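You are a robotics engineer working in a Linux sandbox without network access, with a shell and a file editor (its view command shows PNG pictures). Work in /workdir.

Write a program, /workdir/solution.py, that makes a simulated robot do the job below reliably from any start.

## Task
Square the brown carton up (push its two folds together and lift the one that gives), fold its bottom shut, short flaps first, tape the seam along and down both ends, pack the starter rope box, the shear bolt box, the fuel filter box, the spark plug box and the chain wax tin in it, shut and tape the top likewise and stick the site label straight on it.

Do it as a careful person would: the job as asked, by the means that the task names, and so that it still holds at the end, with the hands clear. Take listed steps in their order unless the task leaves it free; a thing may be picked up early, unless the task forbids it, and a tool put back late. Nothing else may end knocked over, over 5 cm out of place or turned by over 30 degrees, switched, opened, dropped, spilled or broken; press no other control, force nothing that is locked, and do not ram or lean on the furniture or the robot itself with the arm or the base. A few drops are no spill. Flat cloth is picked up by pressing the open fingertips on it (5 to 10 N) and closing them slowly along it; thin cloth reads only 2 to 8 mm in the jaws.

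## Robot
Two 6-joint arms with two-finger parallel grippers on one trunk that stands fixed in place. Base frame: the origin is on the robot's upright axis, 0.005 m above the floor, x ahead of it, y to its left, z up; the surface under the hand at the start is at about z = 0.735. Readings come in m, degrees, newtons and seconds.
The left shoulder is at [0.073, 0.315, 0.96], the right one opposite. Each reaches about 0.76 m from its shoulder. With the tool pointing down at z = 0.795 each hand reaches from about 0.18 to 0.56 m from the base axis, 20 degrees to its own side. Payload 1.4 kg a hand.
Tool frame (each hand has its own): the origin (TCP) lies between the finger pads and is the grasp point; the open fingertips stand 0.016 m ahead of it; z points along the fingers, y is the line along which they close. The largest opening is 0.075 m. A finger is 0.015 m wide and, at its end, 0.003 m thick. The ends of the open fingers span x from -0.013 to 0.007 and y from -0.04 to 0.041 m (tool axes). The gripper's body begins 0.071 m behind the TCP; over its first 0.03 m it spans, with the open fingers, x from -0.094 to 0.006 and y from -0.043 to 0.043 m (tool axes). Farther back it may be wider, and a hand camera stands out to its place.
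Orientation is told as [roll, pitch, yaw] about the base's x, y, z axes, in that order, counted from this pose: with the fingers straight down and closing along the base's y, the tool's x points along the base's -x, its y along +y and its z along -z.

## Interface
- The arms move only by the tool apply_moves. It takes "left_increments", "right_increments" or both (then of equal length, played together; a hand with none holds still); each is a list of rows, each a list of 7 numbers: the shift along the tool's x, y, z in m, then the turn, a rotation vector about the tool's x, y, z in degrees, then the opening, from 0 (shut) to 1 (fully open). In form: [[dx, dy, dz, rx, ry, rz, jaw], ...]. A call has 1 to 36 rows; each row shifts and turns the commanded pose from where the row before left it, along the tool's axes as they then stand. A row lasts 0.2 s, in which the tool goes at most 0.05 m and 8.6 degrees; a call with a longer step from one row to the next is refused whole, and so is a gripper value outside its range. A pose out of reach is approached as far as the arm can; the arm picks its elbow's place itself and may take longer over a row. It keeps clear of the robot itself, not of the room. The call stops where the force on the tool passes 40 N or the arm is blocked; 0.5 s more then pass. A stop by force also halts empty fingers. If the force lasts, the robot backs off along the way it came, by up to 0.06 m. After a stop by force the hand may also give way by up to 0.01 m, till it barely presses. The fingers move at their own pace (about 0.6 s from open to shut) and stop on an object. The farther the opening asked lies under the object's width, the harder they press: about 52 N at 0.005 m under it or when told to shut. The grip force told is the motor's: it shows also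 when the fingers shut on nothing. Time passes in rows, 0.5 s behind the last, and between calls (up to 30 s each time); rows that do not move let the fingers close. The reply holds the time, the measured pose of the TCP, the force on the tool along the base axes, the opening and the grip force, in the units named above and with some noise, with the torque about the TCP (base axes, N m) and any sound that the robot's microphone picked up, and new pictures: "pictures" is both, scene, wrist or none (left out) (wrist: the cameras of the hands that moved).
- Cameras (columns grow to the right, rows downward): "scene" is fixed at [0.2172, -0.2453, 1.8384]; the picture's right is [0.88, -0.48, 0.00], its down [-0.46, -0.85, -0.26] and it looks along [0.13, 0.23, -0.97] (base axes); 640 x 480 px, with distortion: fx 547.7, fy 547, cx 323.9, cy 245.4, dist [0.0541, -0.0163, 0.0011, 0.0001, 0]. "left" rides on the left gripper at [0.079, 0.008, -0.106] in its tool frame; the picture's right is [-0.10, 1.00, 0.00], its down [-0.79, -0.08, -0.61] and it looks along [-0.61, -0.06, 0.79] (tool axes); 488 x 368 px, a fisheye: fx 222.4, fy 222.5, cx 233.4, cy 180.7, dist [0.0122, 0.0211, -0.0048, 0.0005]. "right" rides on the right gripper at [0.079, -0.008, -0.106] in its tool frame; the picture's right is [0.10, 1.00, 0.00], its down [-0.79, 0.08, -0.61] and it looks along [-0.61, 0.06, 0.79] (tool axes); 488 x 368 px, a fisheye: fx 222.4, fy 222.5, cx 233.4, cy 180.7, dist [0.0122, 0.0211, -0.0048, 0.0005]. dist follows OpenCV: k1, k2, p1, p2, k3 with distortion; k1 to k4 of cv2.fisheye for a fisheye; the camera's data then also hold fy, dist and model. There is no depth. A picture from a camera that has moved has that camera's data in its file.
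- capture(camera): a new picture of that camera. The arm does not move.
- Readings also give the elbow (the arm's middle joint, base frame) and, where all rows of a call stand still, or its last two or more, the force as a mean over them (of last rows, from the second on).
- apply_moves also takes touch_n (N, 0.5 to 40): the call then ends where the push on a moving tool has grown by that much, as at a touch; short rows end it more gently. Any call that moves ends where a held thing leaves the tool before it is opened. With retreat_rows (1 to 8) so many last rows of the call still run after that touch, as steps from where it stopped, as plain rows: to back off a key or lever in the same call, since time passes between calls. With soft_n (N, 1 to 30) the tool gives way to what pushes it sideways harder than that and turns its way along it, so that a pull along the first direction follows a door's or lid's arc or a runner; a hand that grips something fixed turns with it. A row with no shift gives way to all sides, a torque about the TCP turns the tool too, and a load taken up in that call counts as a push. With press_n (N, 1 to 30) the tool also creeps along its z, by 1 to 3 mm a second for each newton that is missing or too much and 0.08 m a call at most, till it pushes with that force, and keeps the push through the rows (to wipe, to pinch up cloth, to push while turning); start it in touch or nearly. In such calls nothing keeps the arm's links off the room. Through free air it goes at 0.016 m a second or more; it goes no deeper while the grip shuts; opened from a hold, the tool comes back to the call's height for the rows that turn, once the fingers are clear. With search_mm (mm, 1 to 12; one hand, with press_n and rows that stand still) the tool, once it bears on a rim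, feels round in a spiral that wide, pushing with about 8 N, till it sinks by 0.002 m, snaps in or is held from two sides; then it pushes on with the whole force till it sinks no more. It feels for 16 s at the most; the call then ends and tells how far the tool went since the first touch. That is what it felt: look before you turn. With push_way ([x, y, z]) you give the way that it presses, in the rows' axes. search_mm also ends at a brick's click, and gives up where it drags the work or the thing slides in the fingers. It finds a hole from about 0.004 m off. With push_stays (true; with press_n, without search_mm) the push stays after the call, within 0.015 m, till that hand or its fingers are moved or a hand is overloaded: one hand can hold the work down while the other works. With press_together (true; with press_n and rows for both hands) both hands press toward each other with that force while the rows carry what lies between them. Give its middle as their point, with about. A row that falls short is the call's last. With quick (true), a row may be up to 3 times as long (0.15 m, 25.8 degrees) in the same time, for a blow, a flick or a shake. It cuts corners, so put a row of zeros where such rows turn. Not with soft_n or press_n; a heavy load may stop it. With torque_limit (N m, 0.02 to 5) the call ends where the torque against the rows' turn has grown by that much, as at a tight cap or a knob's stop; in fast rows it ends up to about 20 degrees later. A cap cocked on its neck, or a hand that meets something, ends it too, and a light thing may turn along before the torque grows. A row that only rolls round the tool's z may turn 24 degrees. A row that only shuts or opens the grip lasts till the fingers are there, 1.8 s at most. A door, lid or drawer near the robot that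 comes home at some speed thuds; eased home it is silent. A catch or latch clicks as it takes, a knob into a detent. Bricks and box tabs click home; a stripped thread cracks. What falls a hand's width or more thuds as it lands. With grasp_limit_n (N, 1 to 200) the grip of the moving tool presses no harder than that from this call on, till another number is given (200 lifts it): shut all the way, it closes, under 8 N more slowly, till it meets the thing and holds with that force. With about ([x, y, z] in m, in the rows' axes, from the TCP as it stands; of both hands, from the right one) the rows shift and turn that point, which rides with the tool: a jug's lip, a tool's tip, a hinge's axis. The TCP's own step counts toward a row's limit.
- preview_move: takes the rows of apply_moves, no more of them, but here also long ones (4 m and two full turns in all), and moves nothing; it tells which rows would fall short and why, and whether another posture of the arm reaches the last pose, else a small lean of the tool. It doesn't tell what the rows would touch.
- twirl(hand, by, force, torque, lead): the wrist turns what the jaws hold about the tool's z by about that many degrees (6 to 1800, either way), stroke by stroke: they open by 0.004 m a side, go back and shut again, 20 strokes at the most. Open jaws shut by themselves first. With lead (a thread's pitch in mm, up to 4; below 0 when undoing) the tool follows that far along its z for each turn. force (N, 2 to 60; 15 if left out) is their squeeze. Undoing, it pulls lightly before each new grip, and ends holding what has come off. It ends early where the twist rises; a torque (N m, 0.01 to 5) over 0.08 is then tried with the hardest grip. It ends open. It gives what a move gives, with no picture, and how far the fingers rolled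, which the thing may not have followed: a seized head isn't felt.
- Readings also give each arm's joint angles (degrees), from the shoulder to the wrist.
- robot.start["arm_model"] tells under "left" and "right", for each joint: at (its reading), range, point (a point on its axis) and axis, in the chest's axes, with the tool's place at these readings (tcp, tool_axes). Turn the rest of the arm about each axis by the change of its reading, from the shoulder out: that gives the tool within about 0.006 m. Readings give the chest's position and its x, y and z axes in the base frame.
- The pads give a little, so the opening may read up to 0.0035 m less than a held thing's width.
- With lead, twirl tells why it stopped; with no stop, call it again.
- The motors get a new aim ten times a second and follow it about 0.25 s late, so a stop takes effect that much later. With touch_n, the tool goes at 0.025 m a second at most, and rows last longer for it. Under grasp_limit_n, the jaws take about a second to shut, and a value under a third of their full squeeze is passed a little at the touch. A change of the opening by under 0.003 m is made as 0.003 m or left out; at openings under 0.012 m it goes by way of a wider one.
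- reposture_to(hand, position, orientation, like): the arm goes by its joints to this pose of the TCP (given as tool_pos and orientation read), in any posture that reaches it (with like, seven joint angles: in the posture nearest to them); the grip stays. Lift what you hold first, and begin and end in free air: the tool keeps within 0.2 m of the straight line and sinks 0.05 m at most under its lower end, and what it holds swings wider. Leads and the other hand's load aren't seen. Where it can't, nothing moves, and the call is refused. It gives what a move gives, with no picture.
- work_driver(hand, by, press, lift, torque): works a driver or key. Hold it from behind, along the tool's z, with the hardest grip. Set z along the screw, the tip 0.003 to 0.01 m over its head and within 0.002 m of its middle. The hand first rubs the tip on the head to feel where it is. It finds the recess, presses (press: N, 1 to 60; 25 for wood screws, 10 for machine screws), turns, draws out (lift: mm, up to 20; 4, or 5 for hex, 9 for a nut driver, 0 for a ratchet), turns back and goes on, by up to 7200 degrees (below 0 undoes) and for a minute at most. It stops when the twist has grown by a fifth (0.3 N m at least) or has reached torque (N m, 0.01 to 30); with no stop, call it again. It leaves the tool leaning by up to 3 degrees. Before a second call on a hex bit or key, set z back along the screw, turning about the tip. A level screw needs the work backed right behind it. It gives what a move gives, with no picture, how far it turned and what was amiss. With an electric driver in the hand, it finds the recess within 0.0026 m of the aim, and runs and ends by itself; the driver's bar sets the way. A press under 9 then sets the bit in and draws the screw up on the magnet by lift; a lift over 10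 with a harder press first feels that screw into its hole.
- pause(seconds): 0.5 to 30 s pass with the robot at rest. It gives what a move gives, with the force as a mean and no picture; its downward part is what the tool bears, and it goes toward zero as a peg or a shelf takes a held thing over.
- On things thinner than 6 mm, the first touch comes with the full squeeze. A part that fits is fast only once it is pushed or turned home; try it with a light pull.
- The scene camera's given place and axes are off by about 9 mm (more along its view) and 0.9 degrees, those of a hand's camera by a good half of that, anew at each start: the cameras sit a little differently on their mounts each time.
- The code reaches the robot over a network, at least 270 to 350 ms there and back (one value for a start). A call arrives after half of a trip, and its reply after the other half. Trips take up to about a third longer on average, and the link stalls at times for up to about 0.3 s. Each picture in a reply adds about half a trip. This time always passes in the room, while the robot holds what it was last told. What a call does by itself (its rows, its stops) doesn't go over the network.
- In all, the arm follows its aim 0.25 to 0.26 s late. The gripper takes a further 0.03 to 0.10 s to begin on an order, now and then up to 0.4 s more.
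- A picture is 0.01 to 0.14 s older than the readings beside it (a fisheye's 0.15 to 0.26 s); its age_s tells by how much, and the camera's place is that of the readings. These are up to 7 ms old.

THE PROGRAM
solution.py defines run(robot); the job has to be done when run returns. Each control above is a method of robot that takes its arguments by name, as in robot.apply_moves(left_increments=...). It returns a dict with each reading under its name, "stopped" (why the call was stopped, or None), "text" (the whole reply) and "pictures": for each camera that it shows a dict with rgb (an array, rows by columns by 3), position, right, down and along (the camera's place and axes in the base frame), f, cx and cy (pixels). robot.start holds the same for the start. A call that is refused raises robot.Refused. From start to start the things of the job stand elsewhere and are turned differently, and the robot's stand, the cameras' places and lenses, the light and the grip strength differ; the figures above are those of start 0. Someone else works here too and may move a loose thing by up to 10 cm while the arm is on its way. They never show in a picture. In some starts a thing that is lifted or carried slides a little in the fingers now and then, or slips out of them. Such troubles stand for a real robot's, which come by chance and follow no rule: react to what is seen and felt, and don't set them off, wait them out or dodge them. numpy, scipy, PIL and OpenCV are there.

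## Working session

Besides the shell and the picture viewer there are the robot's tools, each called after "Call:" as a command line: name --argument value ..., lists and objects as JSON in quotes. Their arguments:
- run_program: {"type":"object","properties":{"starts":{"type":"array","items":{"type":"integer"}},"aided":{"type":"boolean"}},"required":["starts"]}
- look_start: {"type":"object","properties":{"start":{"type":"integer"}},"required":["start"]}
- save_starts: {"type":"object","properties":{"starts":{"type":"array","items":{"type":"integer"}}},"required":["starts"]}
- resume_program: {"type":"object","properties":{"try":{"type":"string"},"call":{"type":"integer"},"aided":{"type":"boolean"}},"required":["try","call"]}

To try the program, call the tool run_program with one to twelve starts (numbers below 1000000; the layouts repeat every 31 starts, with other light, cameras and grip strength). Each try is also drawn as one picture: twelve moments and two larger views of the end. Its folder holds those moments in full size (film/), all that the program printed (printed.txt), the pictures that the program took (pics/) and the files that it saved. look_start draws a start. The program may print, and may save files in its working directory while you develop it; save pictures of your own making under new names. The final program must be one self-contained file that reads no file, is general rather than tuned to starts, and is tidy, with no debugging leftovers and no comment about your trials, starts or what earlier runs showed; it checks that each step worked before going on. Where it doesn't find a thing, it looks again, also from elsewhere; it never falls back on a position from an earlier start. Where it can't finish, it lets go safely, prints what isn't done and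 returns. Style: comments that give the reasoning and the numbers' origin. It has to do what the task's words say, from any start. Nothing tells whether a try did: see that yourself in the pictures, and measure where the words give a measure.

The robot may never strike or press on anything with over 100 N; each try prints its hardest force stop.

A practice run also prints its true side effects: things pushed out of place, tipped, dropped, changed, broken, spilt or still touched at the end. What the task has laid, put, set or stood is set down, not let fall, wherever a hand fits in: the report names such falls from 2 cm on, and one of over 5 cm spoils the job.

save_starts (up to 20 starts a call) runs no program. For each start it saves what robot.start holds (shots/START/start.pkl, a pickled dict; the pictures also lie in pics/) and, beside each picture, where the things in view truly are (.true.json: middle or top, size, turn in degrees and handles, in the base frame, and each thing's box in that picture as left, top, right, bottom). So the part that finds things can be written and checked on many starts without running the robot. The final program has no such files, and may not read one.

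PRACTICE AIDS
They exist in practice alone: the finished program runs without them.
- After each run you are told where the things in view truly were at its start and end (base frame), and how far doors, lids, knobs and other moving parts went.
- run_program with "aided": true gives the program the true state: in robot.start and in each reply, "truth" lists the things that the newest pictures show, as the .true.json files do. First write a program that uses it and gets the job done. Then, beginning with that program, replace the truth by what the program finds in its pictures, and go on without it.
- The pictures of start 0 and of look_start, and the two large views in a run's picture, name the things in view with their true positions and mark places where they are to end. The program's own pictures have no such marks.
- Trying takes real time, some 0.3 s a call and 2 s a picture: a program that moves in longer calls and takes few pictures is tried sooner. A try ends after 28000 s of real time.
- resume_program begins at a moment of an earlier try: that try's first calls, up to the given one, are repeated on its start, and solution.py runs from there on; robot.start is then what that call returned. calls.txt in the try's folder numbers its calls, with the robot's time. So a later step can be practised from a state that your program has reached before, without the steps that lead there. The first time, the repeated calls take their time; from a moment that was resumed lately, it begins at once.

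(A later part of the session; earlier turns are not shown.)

```bash
cd /workdir && cat src/a_geometry.py src/b_motion.py
```

```text
"""Square up a carton, fold and tape its bottom, pack it, fold and tape its top, label it.

Lengths are in metres, angles in degrees, forces in newtons; a pose is a 4 x 4 matrix. Places are
told in the table frame: the base frame, raised so that the table's top is at z = 0.
"""
import itertools
from collections import namedtuple

import cv2
import numpy as np
from scipy.linalg import block_diag
from scipy.sparse import coo_matrix
from scipy.sparse.csgraph import connected_components, dijkstra
from scipy.spatial.transform import Rotation


class Failed(Exception):
    """A step did not do what it should."""


# ---------------------------------------------------------------- geometry

X, Y, Z = np.eye(3)
inv = np.linalg.inv


def cos(degrees):
    return np.cos(np.radians(degrees))


def sin(degrees):
    return np.sin(np.radians(degrees))


def norm(v):
    return np.linalg.norm(v, axis=-1)


def unit(v):
    return v / np.maximum(norm(v), 1e-12)[..., None]


def wrap(degrees, period=360):
    return (degrees + period / 2) % period - period / 2


def shift(x=0.0, y=0.0, z=0.0):
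    pose = np.eye(4)
    pose[:3, 3] = x, y, z
    return pose


def turn(axis, degrees):
    """A turn about X, Y or Z; an array of angles gives an array of poses."""
    i, j = (np.argmax(axis) + [1, 2]) % 3
    pose = np.zeros(np.shape(degrees) + (4, 4)) + np.eye(4)
    pose[..., i, i] = pose[..., j, j] = cos(degrees)
    pose[..., j, i] = sin(degrees)
    pose[..., i, j] = -pose[..., j, i]
    return pose


def nudge(change):
    """The pose for a shift and a rotation vector, six numbers in all."""
    pose = shift(*change[:3])
    pose[:3, :3] = Rotation.from_rotvec(change[3:6], degrees=True).as_matrix()
    return pose


def change_of(a, b):
    """The six numbers for which a @ nudge(...) is b."""
    step = inv(a) @ b
    return np.r_[step[:3, 3], Rotation.from_matrix(step[:3, :3]).as_rotvec(degrees=True)]


def between(a, b, share):
    return a @ nudge(change_of(a, b) * share)


def placed(x, y, z, yaw):
    return shift(x, y, z) @ turn(Z, yaw)


def yaw_of(pose):
    return np.degrees(np.arctan2(pose[1, 0], pose[0, 0]))


def apply(pose, points):
    return np.asarray(points, float) @ pose[:3, :3].T + pose[:3, 3]


# ---------------------------------------------------------------- the arms' kinematics

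# Sizes and ranges are those of robot.start["arm_model"]. Its third joint never moves and is left
# out; the forearm is cranked against the elbow's reading.
SIDES = {"left": 1, "right": -1}
UPPER_ARM, FOREARM, WRIST_LINK, CRANK = 0.264, 0.2522, 0.0738, 13.76
WRIST_TO_TCP = np.array([0.044, 0.0, 0.1664])
JOINT_LOW = np.array([-148, -88, 2, -88, 2, -118])
JOINT_HIGH = np.array([173, 118, 175, 88, 178, 118])
TIP = 0.016  # the fingertips stand this far ahead of the TCP
OPENING = 0.075


class Chain:
    """The six moving joints of the arm on one side."""

    def __init__(self, side, table_height=0.0):
        self.side = side
        self.shoulder = shift(0.06, 0.3 * side, 0.96 - table_height)

    def links(self, q):
        """The frames of the joints and of the tool, for joint angles of shape (..., 6)."""
        q = np.moveaxis(np.asarray(q, float), -1, 0)
        steps = [self.shoulder @ turn(Z, -self.side * q[0]),
                 shift(0.02) @ turn(Y, q[1]),
                 shift(z=UPPER_ARM) @ turn(Y, q[2] - CRANK),
                 shift(z=FOREARM) @ turn(Y, q[3] + CRANK),
                 shift(z=WRIST_LINK) @ turn(X, -self.side * (q[4] - 90)),
                 turn(Z, -self.side * q[5]),
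                 shift(*WRIST_TO_TCP)]
        return np.stack(list(itertools.accumulate(steps, np.matmul)), -3)

    def joints_for(self, tool):
        """Joint angles for tool poses, and their margin: degrees to a stop or mm to full stretch."""
        tool = inv(self.shoulder) @ tool
        wrist = tool[..., :3, 3] - tool[..., :3, :3] @ WRIST_TO_TCP
        swing = np.degrees(np.arctan2(wrist[..., 1], wrist[..., 0]))
        local = turn(Z, -swing) @ tool
        slope = np.degrees(np.arctan2(local[..., 0, 2], local[..., 2, 2])) % 360
        bend = np.degrees(np.arcsin(np.clip(-local[..., 1, 2], -1, 1)))
        roll = np.degrees(np.arctan2(local[..., 1, 0], local[..., 1, 1]))
        out = norm(wrist[..., :2]) - 0.02 - WRIST_LINK * sin(slope)
        up = wrist[..., 2] - WRIST_LINK * cos(slope)
        span = np.hypot(out, up)
        elbow = (span ** 2 - UPPER_ARM ** 2 - FOREARM ** 2) / (2 * UPPER_ARM * FOREARM)
        elbow = np.degrees(np.arccos(np.clip(elbow, -1, 1)))
        lift = np.degrees(np.arctan2(out, up)
                          - np.arctan2(FOREARM * sin(elbow), UPPER_ARM + FOREARM * cos(elbow)))
        q = np.stack([-self.side * swing, lift, elbow + CRANK, slope - lift - elbow - CRANK,
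                      90 - self.side * bend, -self.side * roll], -1)
        margin = np.minimum(q - JOINT_LOW, JOINT_HIGH - q).min(-1)
        return q, np.minimum(margin, (UPPER_ARM + FOREARM - span) * 1000)

    def torques(self, frames, point, force):
        """The joint torques that a force at a point gives."""
        axes = frames[range(6), :3, [2, 1, 1, 1, 0, 2]]
        axes[[0, 4, 5]] *= -self.side
        return (axes * np.cross(point - frames[:6, :3, 3], force)).sum(-1)

    def own_weight(self, frames):
        """Joint torques from the links' weights (estimated from their sizes), at their middles."""
        ends = frames[:, :3, 3]
        middles = np.vstack([(ends[1:5] + ends[2:6]) / 2, apply(frames[5], [0.015, 0, 0.075])])
        weights = np.array([12.7, 9.8, 4.4, 3.9, 6.9])
        return np.tril(self.torques(frames, middles[:, None], -weights[:, None, None] * Z), 1).sum(0)


def hand(point, yaw=0.0, pitch=0.0, lean=0.0):
    """The tool pose with the fingertips at a point. From straight down, the fingers are swung to
    the left by lean, forward by pitch, and the whole is turned about the upright by yaw."""
    return placed(*point, yaw) @ turn(Y, -pitch) @ turn(X, lean) @ turn(Y, 180) @ shift(z=-TIP)


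# ---------------------------------------------------------------- moving the arms

# The joints give like springs (degrees per N m, from 80 and 10 N m per radian), and friction makes
# them trail their command by TRAIL. Unseen by the motors, the links bend by a further 7 % of that
# give and the gears have a little play. All this is fed forward, so that a hand gets to where it
# is sent and pushes there with the force that is asked.
GIVE = np.degrees(1 / np.array([80, 80, 80, 10, 10, 10]))
TRAIL = np.array([0.2, 0.68, 0.6, 0.46, 0.41, 0.37])
BEND, PLAY = 0.07 * GIVE, 0.12
SWEEP = np.array([1.7, 1.7, 1.4, 1, 1, 1])  # how far a degree of each joint moves the hand
NO_FORCE = np.zeros(3)
FINGERTIP = TIP * Z

# Where a hand is to go: the tool's pose, the jaws' gap (None keeps it), the force that it is to
# exert there and the point of the tool frame that exerts it.
Aim = namedtuple("Aim", "pose gap force at", defaults=(None, NO_FORCE, FINGERTIP))
# What a hand carries: its weight, and its centre of mass, pose and shape in the tool frame.
Load = namedtuple("Load", "weight centre seat blocks balls",
                  defaults=(0.0, FINGERTIP, None, (), np.zeros((0, 4))))


class Arm(Chain):
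    """One arm: what it was last told, what it reads, and how its readings are off."""

    def __init__(self, name, reply):
        super().__init__(SIDES[name], 0.74)  # good to a centimetre; the survey measures it
        self.name = name
        self.zero_error = np.zeros(6)
        self.heading = np.zeros(6)  # the way each joint last went, from -1 to 1
        self.load = Load()
        self.read(reply)
        self.command = self.read_pose
        self.mount = inv(self.read_pose) @ camera_pose(reply["pictures"][name])
        self.aim = Aim(self.links(self.read_joints)[-1], OPENING)
        self.grey = None  # the table's colour in this hand's camera
        self.motor_aim = self.read_joints

    def read(self, reply):
        self.read_pose = shift(*reply[self.name + "_tool_pos"])
        turned = Rotation.from_euler("xyz", reply[self.name + "_orientation"], degrees=True)
        self.read_pose[:3, :3] = turned.as_matrix() * [-1, 1, -1]
        self.read_joints = np.delete(reply[self.name + "_joint angles"], 2)
        self.gap = reply[self.name + "_finger_gap"]
        self.felt = np.array(reply[self.name + "_force"])

    def strain(self, q, aim):
        """The joint torques from load and push, and the joints' unread bending with them."""
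        frames = self.links(q)
        outer = (self.torques(frames, apply(frames[-1], aim.at), -aim.force)
                 + self.torques(frames, apply(frames[-1], self.load.centre),
                           -self.load.weight * Z))
        total = outer + self.own_weight(frames)
        # The play is taken up the way the torque goes; an unloaded link lags behind its motor.
        return outer, BEND * total + PLAY * np.tanh(total * GIVE * 9 - self.heading * 2)

    @property
    def joints(self):
        q = self.read_joints + self.zero_error
        return q + self.strain(q, self.aim)[1]

    @property
    def pose(self):
        return self.links(self.joints)[-1]

    @property
    def tip(self):
        return apply(self.pose, FINGERTIP)

    def command_for(self, aim):
        q, margin = self.joints_for(aim.pose)
        if margin < -4:  # more than any zero error could make up for
            raise Failed(f"the {self.name} hand cannot reach that far")
        outer, bent = self.strain(q, aim)
        q = q - self.zero_error - GIVE * outer
        self.heading = np.clip(self.heading + (q - self.motor_aim) / 0.12, -1, 1)
        self.motor_aim = q
        # The elbow is kept a little bent: stretched, it could go over to the other side.
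        q = np.clip(q - bent + TRAIL * self.heading, JOINT_LOW + [1, 1, 18, 1, 1, 1], JOINT_HIGH - 1)
        return Chain(self.side).links(q)[-1]


def blend(a, b, share):
    """An aim part of the way from a to b; b's point of action goes along a straight line."""
    at = shift(*b.at)
    return Aim(between(a.pose @ at, b.pose @ at, share) @ inv(at), b.gap,
               a.force + (b.force - a.force) * share, b.at)


def rows_needed(a, b, step, swing):
    change = change_of(a, b)
    return int(max(norm(change[:3]) / step, norm(change[3:]) / swing) + 0.999)


def eased(routes):
    """Joint angles, row by row, along lines from each arm's aim through its route."""
    routes = {arm: np.array([arm.joints_for(arm.aim.pose)[0], *route]) for arm, route in routes.items()}
    along = {arm: np.r_[0, np.cumsum(norm(np.diff(route, axis=0) * SWEEP))]
             for arm, route in routes.items()}
    count = int(max(way[-1] for way in along.values()) / 9) + 4
    shares = np.cumsum(np.minimum(np.minimum(np.arange(count) + 1, count - np.arange(count)), 4))
    return {arm: np.transpose([np.interp(shares / shares[-1] * along[arm][-1], along[arm], column)
                               for column in route.T]) for arm, route in routes.items()}


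class Rig:
    """The robot with both its arms."""

    def __init__(self, robot):
        self.robot = robot
        self.left, self.right = self.arms = [Arm(name, robot.start) for name in SIDES]

    def call(self, control, **arguments):
        try:
            reply = getattr(self.robot, control)(**arguments)
        except self.robot.Refused as refusal:
            raise Failed(f"{control} was refused: {refusal}") from refusal
        for arm in self.arms:
            arm.read(reply)
        return reply

    def move(self, paths, speed=0.12, rest=0, **options):
        """Take arms through their lists of aims, in step with each other, and then stand still
        for some rows. Returns the last reply, with all that was heard on the way."""
        rows = {arm: [] for arm in paths}
        before = {arm: (arm.aim, arm.command) for arm in paths}
        try:
            for k in range(max(map(len, paths.values())) + rest):
                self.add_rows(rows, {arm: path[min(k, len(path) - 1)]
                                     for arm, path in paths.items()}, speed)
        except Failed:
            for arm in paths:
                arm.aim, arm.command = before[arm]
            raise
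        heard, count = "", max(map(len, rows.values()))
        for first in range(0, count, 36):
            part = {arm.name + "_increments": rows[arm][first:first + 36] for arm in paths}
            reply = self.call("apply_moves", **part, **options)
            heard += str(reply.get("heard") or "")
            if reply["stopped"] or any("out of reach" in key for key in reply):
                self.lose_track(paths)
                raise Failed(f"a move ended early ({reply['stopped'] or 'out of reach'})")
        return dict(reply, heard=heard)

    @staticmethod
    def add_rows(rows, goals, speed):
        """Rows of 0.2 s to the goals; a turn counts as a shift 0.2 m from its axis, and a force
        builds up by 2 N a row at most."""
        starts = {arm: arm.aim for arm in goals}
        count = max(max(rows_needed(arm.aim.pose, goal.pose, 0.2 * speed, np.degrees(speed)),
                        int(norm(goal.force - arm.aim.force) / 2), 1)
                    for arm, goal in goals.items())
        for k in range(count):
            commands = {}
            for arm, goal in goals.items():
                goal = goal._replace(gap=arm.aim.gap if goal.gap is None else goal.gap)
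                arm.aim = blend(starts[arm], goal, (k + 1) / count)
                commands[arm] = arm.command_for(arm.aim)
            parts = max(1, *(rows_needed(arm.command, commands[arm], 0.049, 8.5) for arm in goals))
            for arm, command in commands.items():
                poses = [between(arm.command, command, n / parts) for n in range(parts + 1)]
                rows[arm] += [[*change_of(a, b).tolist(), float(arm.aim.gap / OPENING)]
                              for a, b in zip(poses, poses[1:])]
                arm.command = command

    def lose_track(self, arms):
        """After a broken-off call the command is unknown; going to the pose as read sets it."""
        for arm in arms:
            pose = arm.command = arm.read_pose
            angles = Rotation.from_matrix(pose[:3, :3] * [-1, 1, -1]).as_euler("xyz", degrees=True)
            try:
                self.call("reposture_to", hand=arm.name, position=pose[:3, 3].tolist(),
                          orientation=angles.tolist())
            except Failed:
                pass  # a stop by force has itself put the command there
            arm.aim = Aim(arm.pose, arm.aim.gap)

    def swing(self, ways, gap=None):
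        """Take arms through joint angles, one set of them a row."""
        return self.move({arm: [Aim(pose, gap) for pose in arm.links(way)[:, -1]]
                          for arm, way in ways.items()}, speed=0.5)

    def look(self, arms=None):
        """New views from the hands' cameras. A picture is up to 0.26 s old and the arm trails by
        as much again, so the arms first stand still."""
        arms = arms or self.arms
        reply = self.move({arm: [arm.aim] for arm in arms}, pictures="wrist")
        return [View(reply["pictures"][arm.name], arm, self.arms) for arm in arms]
```

```bash
cd /workdir && cat src/d_shapes.py src/f_things.py
```

```text
# ---------------------------------------------------------------- shapes (measured in pictures)

def prism(outline, low, high):
    """The four-cornered faces of an upright prism over a convex outline."""
    count = len(outline)
    rings = [np.c_[outline, np.full(count, z)] for z in (low, high)]
    faces = [[rings[0][i - 1], rings[0][i], rings[1][i], rings[1][i - 1]] for i in range(count)]
    faces += [ring[[i, i + 1, -i - 2, -i - 1]] for ring in rings for i in range(count // 2 - 1)]
    return np.array(faces)


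def rectangle(x0, x1, y0, y1):
    return np.array([[x0, y0], [x1, y0], [x1, y1], [x0, y1]])


def circle(x, y, radius, count=12):
    angles = np.arange(count) * 360 / count
    return np.c_[x + radius * cos(angles), y + radius * sin(angles)]


def sheet(x0, x1, y0, y1, z=0.0):
    return np.c_[rectangle(x0, x1, y0, y1), np.full(4, z)][None]


def block(x0, x1, y0, y1, z0, z1, pose=np.eye(4)):
    """An obstacle: the pose of its middle and its half sizes."""
    low, high = np.array([x0, y0, z0]), np.array([x1, y1, z1])
    return pose @ shift(*(low + high) / 2), (high - low) / 2


def balls_along(a, b, radius, spacing=None):
    count = int(norm(np.subtract(b, a)) / (spacing or radius)) + 2
    return np.c_[np.linspace(a, b, count), np.full(count, radius)]


def balls_round(faces, spacing=0.02):
    """Small balls along the faces' edges."""
    balls = [balls_along(face[i - 1], face[i], 0.001, spacing) for face in faces for i in range(4)]
    return np.unique(np.vstack(balls).round(4), axis=0)


def balls_on(blocks):
    cube = prism(rectangle(-1, 1, -1, 1), -1, 1)[:4]
    return balls_round(np.vstack([apply(pose, cube * half) for pose, half in blocks]), 0.03)


def moved(pose, balls):
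    """Balls (x, y, z, radius) carried by one pose or by each of an array of poses."""
    centres = balls[:, :3] @ pose[..., :3, :3].mT + pose[..., None, :3, 3]
    return np.concatenate([centres, np.broadcast_to(balls[:, 3:], centres[..., :1].shape)], -1)


def distance_to(blocks, balls):
    """The least gap between any of the blocks and each set of balls."""
    least = np.ones(balls.shape[:-2])
    for pose, half in blocks:
        out = np.abs((balls[..., :3] - pose[:3, 3]) @ pose[:3, :3]) - half
        gaps = norm(np.maximum(out, 0)) + np.minimum(out.max(-1), 0) - balls[..., 3]
        least = np.minimum(least, gaps.min(-1))
    return least


# A finger is a wedge: its sections' height over the tip, extent along -x, and thickness.
FINGER = np.vstack([sheet(-width, 0.006, 0, thick, TIP - height) for height, width, thick in [
    (0, 0.009, 0.003), (0.01, 0.016, 0.004), (0.02, 0.025, 0.006), (0.03, 0.035, 0.009),
    (0.042, 0.047, 0.015), (0.055, 0.062, 0.022), (0.07, 0.088, 0.032)]])
PALM = prism(circle(-0.044, 0, 0.052), TIP - 0.1, TIP - 0.07)
FINGER_BALLS = balls_round(FINGER, 0.025)
PALM_BALLS = np.vstack([
    balls_round(PALM[:12], 0.03),
    balls_along([-0.044, 0, -0.08], -WRIST_TO_TCP, 0.033),  # motors
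    balls_along([-0.01, 0, -0.125], [0.07, 0, -0.125], 0.012),  # the camera's stalk
    [[0.086, 0, -0.115, 0.026]]])  # the camera
# The robot's beam, mast and shoulders, with the distance that it keeps from them.
CHEST = [block(-0.15, 0.17, -0.43, 0.43, 0.03, 0.115), block(-0.12, 0.1, -0.07, 0.07, -0.7, 1),
         block(0, 0.13, 0.24, 0.36, 0, 0.28), block(0, 0.13, -0.36, -0.24, 0, 0.28)]


def body_balls(frames):
    """Balls that outline palm, wrist and forearm."""
    return np.concatenate([
        moved(frames[..., 6, :, :], PALM_BALLS),
        moved(frames[..., 3, :, :], balls_along([0, 0, 0], WRIST_LINK * Z, 0.042)),
        moved(frames[..., 2, :, :], balls_along([-0.04, 0, 0], FOREARM * Z, 0.042))], -2)


def arm_balls(frames, gap, load=Load()):
    """The same with the fingers and what they hold."""
    finger = FINGER_BALLS + [0, gap / 2, 0, 0]
    front = np.vstack([finger, finger * [1, -1, 1, 1], load.balls])
    return np.concatenate([moved(frames[..., 6, :, :], front), body_balls(frames)], -2)


def arm_blocks(frames, gap, load):
    """An arm as an obstacle for the other one."""
    half = gap / 2
    in_tool = [block(-0.035, 0.006, -half - 0.009, half + 0.009, -0.014, TIP),
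               block(-0.065, 0.006, -half - 0.025, half + 0.025, -0.054, -0.014),
               block(-0.096, 0.008, -0.052, 0.052, -0.084, -0.05),
               block(-0.077, -0.011, -0.033, 0.033, -0.2, -0.084),
               block(-0.01, 0.11, -0.025, 0.025, -0.14, -0.09), *load.blocks]
    return ([(frames[6] @ pose, size) for pose, size in in_tool]
            + [block(-0.04, 0.04, -0.04, 0.04, -0.03, length + 0.03, frames[k])
               for k, length in ((2, FOREARM), (3, WRIST_LINK))])


# The carton: the walls' lengths between their hinges (on the inner faces) and their height, the
# flaps' depth, and the card. Short flaps are hinged one card lower, so that they lie underneath.
LONG, SHORT, HEIGHT, FLAP, CARD = 0.22, 0.15, 0.101, 0.075, 0.004


def carton_walls(corner=90.0):
    """Each wall's frame (x along it, y inward, z along the tube) and length, about the middle.
    In order: at -y, +x, +y and -x. corner is the angle at the fold between the last and first."""
    half = LONG / 2 * X, SHORT / 2 * np.array([cos(corner), sin(corner), 0])
    return [(placed(*-half[1], 0), LONG), (placed(*half[0], corner), SHORT),
            (placed(*half[1], 180), LONG), (placed(*-half[0], 180 + corner), SHORT)]


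def carton_panels(corner, flaps):
    """Frame, length and depth (along z) of the walls, the four flaps at +z and those at -z."""
    panels = []
    for k, (wall, length) in enumerate(carton_walls(corner)):
        rim = HEIGHT / 2 - CARD * (k % 2)
        panels += [(wall @ shift(z=-rim), length + CARD, 2 * rim)]
        panels += [(wall @ turn(Y, 180 * end) @ shift(z=rim) @ turn(X, -flaps[k + 4 * end]),
                    length - 0.006, FLAP) for end in (0, 1)]
    return panels


def carton_faces(corner, flaps):
    return np.array([apply(pose, [[-length / 2, y, 0], [length / 2, y, 0],
                                  [length / 2, y, depth], [-length / 2, y, depth]])
                     for pose, length, depth in carton_panels(corner, flaps) for y in (0, -CARD)])


def resting(pose, tilt, faces):
    """The frame of a tilted shape that rests on the table at a pose."""
    return pose @ shift(z=-apply(tilt, faces)[..., 2].min()) @ tilt


# The things to pack: colour and size. The tin is round.
GOODS = {"starter rope box": ("blue", (0.08, 0.054, 0.024)),
         "shear bolt box": ("red", (0.07, 0.048, 0.03)),
         "fuel filter box": ("green", (0.078, 0.04, 0.038)),
         "spark plug box": ("yellow", (0.088, 0.026, 0.026)),
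         "chain wax tin": ("orange", (0.054, 0.054, 0.035))}

# The tape gun as it lies on its side plate: x from the handle to the roller, z up from its middle.
GUN_HALF = 0.029
HANDLE_Y = -0.0176
ROLLER, ROLLER_RADIUS = np.array([0.142, -0.051, 0]), 0.012
GUN_HANDLE = prism(rectangle(-0.15, -0.022, HANDLE_Y - 0.011, HANDLE_Y + 0.011), -0.014, 0.013)
GUN_ROLL = prism(circle(0.039, 0.0075, 0.054), -0.025, 0.024)
GUN_BOXES = [(-0.1535, -0.02, HANDLE_Y - 0.011, HANDLE_Y + 0.011, -GUN_HALF, GUN_HALF),
             (-0.016, 0.094, -0.048, 0.0625, -GUN_HALF, GUN_HALF),
             (0.094, 0.154, -0.063, -0.01, -GUN_HALF, GUN_HALF)]

# The label about its middle, x along it and away from the robot, and the feeder under it.
LABEL_HALF = np.array([0.057, 0.038])
LABEL_SHEET = sheet(-LABEL_HALF[0], LABEL_HALF[0], -LABEL_HALF[1], LABEL_HALF[1])
FEEDER_HEIGHT = 0.0755
FEEDER_BOXES = [(-0.033, 0.085, -0.06, 0.06, -FEEDER_HEIGHT, 0), (-0.057, 0, -0.045, 0.045, -0.015, 0)]

# The table's top about its middle; the leaflet, which leans back, about the middle of its foot.
TABLE_HALF = np.array([0.35, 0.65])
TABLE_TOP = sheet(-TABLE_HALF[0], TABLE_HALF[0], -TABLE_HALF[1], TABLE_HALF[1], -0.003)
LEAFLET_SHEET = apply(turn(Y, -62), sheet(0, 0.3, -0.21, 0.21))
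LEAFLET_BOXES = [(0.035 * k, 0.2, -0.21, 0.21, 0, 0.067 * (k + 1)) for k in range(4)]


# ---------------------------------------------------------------- the things on the table

class Thing:
    """A rigid thing that lies on the table: how it looks, the room it takes, and where it is."""

    def __init__(self, name, colour, faces, boxes, yaws, height=0.0):
        self.name, self.colour, self.faces, self.boxes = name, colour, faces, boxes
        self.yaws = yaws  # the ways it may lie
        self.height = height  # of its frame over the table
        self.pose = None  # while it is not found yet, or in a hand

    def blocks(self):
        return [] if self.pose is None else [block(*box, self.pose) for box in self.boxes]

    def facing(self, tool):
        return self.pose

    def as_load(self, tool, weight=0.0, centre=(0, 0, 0)):
        """What a tool that grasps the thing from this pose will carry."""
        seat = inv(tool) @ self.facing(tool)
        blocks = [block(*box, seat) for box in self.boxes]
        return Load(weight, apply(seat, centre), seat, blocks, balls_on(blocks))

    def fit_at(self, views, x, y, yaw):
        def model(v):
            return {self.colour: apply(placed(v[0], v[1], self.height, v[2]), self.faces)}
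        return fit(views, model, [x, y, yaw], [0.02, 0.02, 12 if len(self.yaws) > 1 else 1e-3])

    def take(self, values):
        self.pose = placed(*values[:2], self.height, values[2])

    def accept(self, found):
        good = found.match > 0.55 and found.shown > 100
        if good:
            self.take(found.values)
        return good

    def refit(self, views):
        """Correct the pose by views in which the thing should be about where it was."""
        return self.accept(self.fit_at(views, *self.pose[:2, 3], yaw_of(self.pose)))

    def fits_on(self, views, free):
        level = self.height + self.faces[..., 2].mean()
        plan = np.where(free, from_above(views, self.colour, level), -1)
        return [self.fit_at(views, x, y, yaw)
                for score, x, y, yaw in likely_places(plan, self.faces, self.yaws)[:3] if score > 0.15]

    def search(self, views, free):
        """Look for the thing on all the free cells of the ground plan."""
        fits = self.fits_on(views, free)
        return bool(fits) and self.accept(max(fits, key=lambda found: found.match))


class Good(Thing):
    """One of the things to pack; its frame is in the middle of its foot."""

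    def __init__(self, name, colour, size):
        self.size = length, width, height = size
        self.round = length == width
        box = (-length / 2, length / 2, -width / 2, width / 2, 0, height)
        outline = circle(0, 0, length / 2) if self.round else rectangle(*box[:4])
        super().__init__(name, colour, prism(outline, 0, height), [box],
                         [0] if self.round else range(0, 180, 15))

    def facing(self, tool):
        """Of its poses that look alike, the one whose y is nearest to the tool's."""
        off = wrap(yaw_of(tool @ turn(Z, 90)) - 90 - yaw_of(self.pose))
        return self.pose @ turn(Z, off if self.round else 180 * (abs(off) > 90))


class Carton(Thing):
    """The carton, with its frame on the table under its middle. It changes shape: corner is the
    angle between its walls, flaps how far each is folded in, and tilt how it rests."""

    name, colour, yaws, height, pose = "carton", "card", range(-135, -40, 5), 0.0, None

    def __init__(self):
        self.corner, self.flaps, self.tilt = 2.0, np.zeros(8), turn(X, 90)

    def shape(self, corner, flaps):
        faces = apply(self.tilt, carton_faces(corner, flaps))
        return faces - faces[..., 2].min() * Z

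    @property
    def faces(self):
        return self.shape(self.corner, self.flaps)

    @property
    def boxes(self):
        return [np.c_[self.faces.min((0, 1)), self.faces.max((0, 1))].ravel()]

    @property
    def body(self):
        """The frame in its middle."""
        return resting(self.pose, self.tilt, carton_faces(self.corner, self.flaps))

    @property
    def top(self):
        """The frame between the hinges of the standing carton's upper long flaps."""
        return self.body @ shift(z=HEIGHT / 2)

    def blocks(self):
        if self.pose is None:
            return []
        return [block(-length / 2, length / 2, -CARD, 0, 0, depth, self.body @ pose)
                for pose, length, depth in carton_panels(self.corner, self.flaps)]

    def fit_at(self, views, x, y, yaw):
        def model(v):
            return {"card": apply(placed(v[0], v[1], 0, v[2]),
                                  self.shape(v[3], np.r_[v[4:], self.flaps[4:]]))}
        return fit(views, model, [x, y, yaw, self.corner, *self.flaps[:4]],
                   [0.03, 0.03, 10, 10, *(2 + self.flaps[:4] / 10)], FROM_AFAR)

    def take(self, values):
        super().take(values)
        self.corner, self.flaps[:4] = values[3], values[4:]
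        self.yaws = values[2] + np.arange(-80, 81, 8)

    def fits_on(self, views, free):
        """Until it is tipped up, it may have opened by any angle."""
        believed, fits = self.corner, []
        opening = self.pose is not None and np.allclose(self.tilt, turn(X, 90))
        for self.corner in (2, 25, 55, 85) if opening else [believed]:
            fits += super().fits_on(views, free)
            fits += [self.fit_at(views, *self.pose[:2, 3], yaw_of(self.pose))] if opening else []
        self.corner = believed
        return fits
```

```bash
cd /workdir && cat src/g_bench.py src/h_carrying.py
```

```text
# ---------------------------------------------------------------- looking and finding ways

AMPLE = 0.015  # more clearance than this is no better: a hand gets within about 5 mm of its aim
Choice = namedtuple("Choice", "score option")


def room(arm, path, blocks, load=None):
    """The least clearance along a path of aims; a degree from a joint's stop counts as 1.5 mm.
    Only the fingers and what they hold may touch the table."""
    q, margin = arm.joints_for(np.array([aim.pose for aim in path]))
    if margin.min() < 0:
        return -1.0
    frames = arm.links(q)
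    gap = max(arm.gap if aim.gap is None else aim.gap for aim in path)
    return min(0.0015 * margin.min(), (body_balls(frames) @ [0, 0, 1, -1]).min() + 0.005,
               distance_to(blocks, arm_balls(frames, gap, load or arm.load)).min())


def rate(options, room_for):
    """Of (cost, option) pairs, the one with the most room beyond its cost."""
    chosen = Choice(-1.0, None)
    for cost, option in sorted(options, key=lambda pair: pair[0]):
        if AMPLE - cost <= chosen.score:
            break
        spare = min(room_for(option), AMPLE)
        if spare > 0 and spare - cost > chosen.score:
            chosen = Choice(spare - cost, option)
    return chosen


def choose(options, room_for, what):
    option = rate(options, room_for).option
    if option is None:
        raise Failed(f"there is no room to {what}")
    return option


def choose_path(arm, options, blocks, what, load=None):
    return choose(options, lambda path: room(arm, path, blocks, load), what)


def best_room(arm, options, blocks, load=None):
    """The room along the best of some paths."""
    path = rate(options, lambda path: room(arm, path, blocks, load)).option
    return room(arm, path, blocks, load) if path else -1.0


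def blocks_at(arm, aim):
    return arm_blocks(arm.links(arm.joints_for(aim.pose)[0]), aim.gap or 0, arm.load)


def carried(change, path):
    """A path that has gone along with a thing's change of pose."""
    return [aim._replace(pose=change @ aim.pose, force=change[:3, :3] @ aim.force) for aim in path]


class Bench(Rig):
    """The robot at its table, with all that lies on it."""

    def __init__(self, robot):
        super().__init__(robot)
        self.table = None
        self.leaflet = Thing("leaflet", "white", LEAFLET_SHEET, LEAFLET_BOXES, range(-30, 31, 10))
        self.carton = Carton()
        self.gun = Thing("tape gun", "gun", np.vstack([GUN_HANDLE, GUN_ROLL]), GUN_BOXES,
                         range(-70, 71, 10), GUN_HALF)
        self.label = Thing("label", "white", LABEL_SHEET, FEEDER_BOXES, range(-60, 61, 10),
                           FEEDER_HEIGHT)
        self.goods = [Good(name, *looks) for name, looks in GOODS.items()]
        self.things = [self.leaflet, self.carton, self.gun, self.label, *self.goods]
        self.dice = np.random.default_rng(0)

    def obstacles(self, *but):
        return CHEST + [each for thing in self.things if thing not in but for each in thing.blocks()]

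    def fixtures(self):
        """What has to stay where it is."""
        return self.obstacles(self.carton, *self.goods)

    def other(self, arm):
        return self.arms[arm is self.left]

    def other_arm(self, arm, aim=None):
        """The other arm as obstacles: where it is, or at an aim."""
        return blocks_at(self.other(arm), aim or self.other(arm).aim)

    def on_table(self, points):
        """How far points are inside the table's rim."""
        inside = np.asarray(points)[..., :2] - self.table[:2, 3]
        return (TABLE_HALF - np.abs(inside @ self.table[:2, :2])).min(-1)

    def route(self, arm, goal, blocks):
        """Joint angles that lead to an aim round the blocks: the shortest way through poses
        scattered above the straight one, of which only as many legs are checked as need be."""
        blocks = blocks + [block(-2, 2, -2, 2, -1, 0)]
        gap = max(arm.gap, goal.gap or 0)
        ends = np.array([arm.aim.pose, goal.pose])
        q = arm.joints_for(ends)[0]
        near = arm.links(q[0] + (q[1] - q[0]) * self.dice.random((150, 1))
                         + self.dice.normal(0, 15, (150, 6)))[:, -1]
        near[:, 2, 3] += self.dice.uniform(0, 0.3, 150)
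        nodes, margin = arm.joints_for(np.vstack([*(shift(z=z) @ ends for z in (0.05, 0.12, 0.2)), near]))
        nodes = np.vstack([q, nodes[margin > 6]])

        def clearance(joints):
            return distance_to(blocks, arm_balls(arm.links(joints), gap, arm.load))

        # A swing keeps 3 cm clear of things, except near its ends where they are closer.
        spare = clearance(q)

        def clear(joints):
            needed = np.minimum(spare - 0.003 + 0.0005 * norm(joints[:, None] - q), 0.03).min(1)
            return clearance(joints) >= needed

        nodes = nodes[clear(nodes)]
        cost, checked = norm((nodes[:, None] - nodes) * SWEEP) + 10, set()
        while len(checked) < 300:
            before, chain = dijkstra(cost, indices=0, return_predecessors=True)[1], [1]
            while chain[0] > 0:
                chain.insert(0, before[chain[0]])
            if chain[0] < 0:
                break
            legs = [leg for leg in zip(chain, chain[1:]) if leg not in checked]
            if not legs:
                return nodes[chain[1:]]
            a, b = legs[0]
            checked.add((a, b))
            if not clear(np.linspace(nodes[a], nodes[b], int(cost[a, b] / 4))).all():
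                cost[a, b] = cost[b, a] = np.inf
        raise Failed(f"the {arm.name} arm finds no free way")

    def travel(self, goals):
        """Take arms through free air to their aims: together if they stay apart, else in turn."""
        for arm, goal in goals.items():
            if goal.gap is not None:
                arm.aim = arm.aim._replace(gap=goal.gap)
        if len(goals) == 2:
            ways = eased({arm: self.route(arm, goals[arm], self.obstacles()) for arm in goals})
            left, right = (arm.links(ways[arm]) for arm in self.arms)
            if all(distance_to(arm_blocks(a, OPENING, self.left.load),
                               arm_balls(b, OPENING, self.right.load)) > 0.03
                   for a, b in zip(left, right)):
                self.swing(ways)
                return
        for arm in sorted(goals, key=lambda arm: -room(arm, [goals[arm]], self.other_arm(arm))):
            self.swing(eased({arm: self.route(arm, goals[arm], self.obstacles() + self.other_arm(arm))}))

    def viewpoint(self, arm, point, distance, blocks, aside=0.0):
        """A pose from which a hand's camera, on its own side of a point, looks down at it."""
        way = np.degrees(np.arctan2(*(point - arm.shoulder[:3, 3])[1::-1])) - arm.side * (15 + aside)
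        options = []
        for yaw, pitch, further in itertools.product(range(-40, 41, 20), (-10, 5, 20, 35, 50),
                                                     (1, 0.8, 1.2, 1.5)):
            # The middle of what the fingers leave of the picture is 20 degrees off their line.
            pose = (hand(point, way + yaw, pitch) @ turn(Y, -20) @ shift(z=-distance * further)
                    @ turn(Y, 20) @ shift(*FINGERTIP - arm.mount[:3, 3]))
            options.append(((abs(yaw) + abs(pitch - 25)) / 4000 + abs(further - 1) / 50, Aim(pose)))
        return rate(options, lambda aim: room(arm, [aim], blocks) - 0.015).option or arm.aim

    def views_of(self, point, arms, distance=0.36, aside=0.0):
        goals = {}
        for arm in arms:
            # An arm that stays, or whose pose is chosen already, is in the way of this one.
            beside = self.other_arm(arm, *goals.values()) if goals or len(arms) == 1 else []
            goals[arm] = self.viewpoint(arm, point, distance, self.obstacles() + beside, aside)
        self.travel(goals)
        return self.look(arms)

    def stand_by(self, arm, keep_out):
        """Take an arm out of the other one's way, to where it sees the carton."""
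        blocks = self.obstacles() + keep_out + self.other_arm(arm)
        self.travel({arm: self.viewpoint(arm, self.carton.body[:3, 3], 0.36, blocks, 15)})

    def seen_in(self, thing, views):
        """Whether the views show a thing, where it was or elsewhere; its pose is then set."""
        if thing.pose is not None and thing.refit(views):
            return True
        # The gun and the leaflet have the colours of several other things.
        cells = np.dstack([GROUND, np.zeros(GROUND.shape) + 0.01])[:, :, None]
        alike = [each for other in (self.gun, self.leaflet) if other is not thing
                 for each in other.blocks()]
        return thing.search(views, (self.on_table(GROUND) > -0.03) & (distance_to(alike, cells) > 0))

    def find(self, thing, views=()):
        """Locate a thing in the views at hand; failing that, look at it, and then all round."""
        if views and self.seen_in(thing, views):
            return
        arms = [arm for arm in self.arms if not arm.load.blocks]
        if thing.pose is not None:
            for distance, aside in ((0.38, 0), (0.45, -25)):
                views = self.views_of(apply(thing.pose, thing.faces.mean((0, 1))), arms, distance, aside)
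                if self.seen_in(thing, views):
                    return
        views = []
        for arm in arms:
            for x, y in ((0.45, 0.05), (0.6, 0.3), (0.55, 0.55), (0.35, 0.45)):
                views += self.views_of(np.array([x, y * arm.side, 0]), [arm], 0.4, -15)
        if not self.seen_in(thing, views):
            raise Failed(f"the {thing.name} is nowhere to be seen")

    def reach_for(self, thing, plan):
        """Bring hands to the start of the paths that plan() gives, and return these paths as they
        have to run for where the thing is seen from there: it may have been moved meanwhile."""
        for _ in range(4):
            paths, before = plan(), thing.pose
            self.travel({arm: path[0] for arm, path in paths.items()})
            views = self.look(list(paths))
            if not thing.refit(views):
                self.find(thing, views)
            elif (np.abs(change_of(before, thing.pose)) < [0.012] * 3 + [6] * 3).all():
                return {arm: carried(thing.pose @ inv(before), path) for arm, path in paths.items()}
        raise Failed(f"the {thing.name} is not where the hands expect it")

    def both_reach_for(self, options, what):
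        """The same for both hands at the carton, each by the best of its options(arm)."""
        return self.reach_for(self.carton, lambda: {
            arm: choose_path(arm, options(arm), self.obstacles(self.carton), what) for arm in self.arms})

    def survey(self):
        """Look all round, calibrate arms and cameras, and find the table and all that is on it."""
        views = []
        for q in SURVEY:
            self.swing(eased({arm: [q] for arm in self.arms}), gap=0)
            views += self.look()
        points = calibrate(views, self.arms)
        for arm in self.arms:
            arm.grey = balance([view for view in views if view.arm is arm])
        _, x, y, yaw = likely_places(from_above(views, "table", 0), TABLE_TOP, range(-24, 25, 3))[0]
        top = fit(views, lambda v: {"table": apply(nudge(v), TABLE_TOP)}, [x, y, 0, 0, 0, yaw],
                  [0.05, 0.05, 0.01, 1, 1, 3], FROM_AFAR)
        if top.match < 0.4:
            raise Failed("the table's rim is not to be seen")
        self.table = placed(*top.values[:2], 0, top.values[5])
        for arm in self.arms:
            arm.shoulder = self.table @ inv(nudge(top.values)) @ arm.shoulder
            arm.aim = arm.aim._replace(pose=arm.pose)
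        for view in views:
            view.place()
        # Nothing on the table but the leaflet is higher than the feeder.
        high = points[(self.on_table(points) > 0) & (np.abs(points[:, 2] - 0.18) < 0.09)]
        self.leaflet.pose = placed(*np.median(high, axis=0)[:2], 0, yaw) @ shift(-0.09, -0.02)
        for _ in range(3):
            self.leaflet.take(self.leaflet.fit_at(views, *self.leaflet.pose[:2, 3],
                                                  yaw_of(self.leaflet.pose)).values)
        for thing in [thing for thing in self.things[1:] if not self.seen_in(thing, views)]:
            self.find(thing)


# ---------------------------------------------------------------- taking and putting down

GENTLE_GRIP = 12  # newtons; a light box is spoilt by a hard grip


def persist(step, *arguments, tries=3):
    """Do a step that starts from what it sees; try again if it fails."""
    for left in reversed(range(tries)):
        try:
            return step(*arguments)
        except Failed as trouble:
            if not left:
                raise
            print(f"Once more, since {trouble}.")
            back_off(arguments[0])


def back_off(bench):
    """Draw the empty hands back along their fingers, and up."""
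    for arm in bench.arms:
        if not arm.load.blocks:
            ways = [(cost, [Aim(shift(z=up) @ arm.pose @ shift(z=-back))]) for cost, back, up in
                    ((0, 0.05, 0.04), (0.002, 0.06, 0), (0.002, 0, 0.06), (0.01, 0.02, 0.01))]
            path = rate(ways, lambda path: room(arm, path, CHEST)).option
            if path:
                bench.move({arm: path}, speed=0.06)


def take(bench, arm, thing, plan, width, force, weight, centre):
    """Grasp a thing at the end of the path that plan() gives, and lift it."""
    path = bench.reach_for(thing, lambda: {arm: plan()})[arm]
    bench.move({arm: path}, speed=0.08)
    bench.move({arm: [path[-1]._replace(gap=0)]}, grasp_limit_n=force)
    if abs(arm.gap - width) > 0.007:
        bench.move({arm: path[::-1]}, speed=0.06)
        raise Failed(f"the grasp missed the {thing.name}")
    arm.load = thing.as_load(arm.pose, weight, centre)
    thing.pose = None
    bench.move({arm: [Aim(shift(z=0.05) @ path[-1].pose)]}, speed=0.06)


def grasps_of(good, arm):
    """Paths that put the jaws across a box's width, or across the tin, with their tips low."""
    gap = min(good.size[1] + 0.022, OPENING)
    outward = np.degrees(np.arctan2(*(good.pose - arm.shoulder)[1::-1, 3]))
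    yaws = outward + np.arange(-75, 76, 25) if good.round else yaw_of(good.pose) + np.array([0, 180])
    for yaw, pitch, lean in itertools.product(yaws, (0, 12, 24, 36, 48, -12), (0, -8, 8, -16, 16)):
        pose = hand(good.pose[:3, 3] + 0.007 * Z, yaw, pitch, lean) @ shift(-0.012 * sin(pitch))
        yield (abs(pitch) / 6000 + abs(lean) / 2000 + abs(wrap(yaw - outward)) / 1e5,
               [Aim(shift(z=0.05) @ pose @ shift(z=-0.035), gap), Aim(shift(z=0.05) @ pose, gap),
                Aim(pose, gap)])


def lowering(pose, load, gap):
    """The path that sets a load down at a pose, with the gap to which the jaws will open."""
    return [Aim(shift(z=height) @ pose @ inv(load.seat), gap) for height in (0.06, 0.01, -0.001)]


def take_good(bench, arm, good, room_after):
    """Take a thing to pack by a grasp for which room_after(load) says that it can be put down."""
    def plan():
        blocks = bench.obstacles(good) + bench.other_arm(arm)

        def room_for(path):
            spare = room(arm, path, blocks)
            return min(spare, room_after(good.as_load(path[-1].pose))) if spare > 0 else spare

        return choose(grasps_of(good, arm), room_for, f"take the {good.name} and put it down")

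    take(bench, arm, good, plan, good.size[1], GENTLE_GRIP, 0.7, good.size[2] / 2 * Z)


def set_down(bench, arm, thing, path):
    """Follow a path with the jaws shut, open them at its end and go back along it."""
    bench.travel({arm: Aim(path[0].pose)})
    bench.move({arm: [Aim(aim.pose) for aim in path]}, speed=0.06)
    thing.pose, arm.load = arm.pose @ arm.load.seat, Load()
    thing.pose = placed(*thing.pose[:2, 3], thing.height, yaw_of(thing.pose))
    bench.move({arm: [Aim(path[-1].pose), path[-1], *path[::-1]]}, speed=0.08)


def parking_places(bench, arm, good, keep_out):
    """Free places for a thing to pack; near ones, where it is easy to take again, cost least."""
    blocks, outline = bench.obstacles(good), balls_on([block(*good.boxes[0])])
    for way, far, yaw in itertools.product(range(-30, 91, 3), np.arange(0.2, 0.63, 0.02), (0, -35, 35)):
        pose = placed(*arm.shoulder[:2, 3], 0, way * arm.side) @ placed(far, 0, 0, yaw)
        around = moved(pose, outline)
        if (bench.on_table(around).min() > 0.015 and distance_to(blocks, around) > 0.03
                and distance_to(keep_out, around) > 0.02):
            yield norm(pose[:3, 3] - good.pose[:3, 3]) / 100 + max(far - 0.44, 0) / 30 + abs(yaw) / 3e4, pose


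def park(bench, good, keep_out):
    arm = bench.right if good.round else bench.left
    gap = min(good.size[1] + 0.016, OPENING)
    places = list(parking_places(bench, arm, good, keep_out))

    def ways(load):
        return [(cost, lowering(pose, load, gap)) for cost, pose in places]

    take_good(bench, arm, good, lambda load: best_room(arm, ways(load), bench.obstacles(good), load))
    set_down(bench, arm, good, choose_path(arm, ways(arm.load), bench.obstacles(), "put it down"))
    bench.find(good, bench.look([arm]))
    if in_the_way(good, keep_out):
        raise Failed(f"the {good.name} is still in the way")


def in_the_way(good, keep_out):
    return distance_to(keep_out, balls_on(good.blocks())) < 0.008


def make_way(bench, keep_out):
    for good in bench.goods:
        if in_the_way(good, keep_out):
            persist(park, bench, good, keep_out)
```

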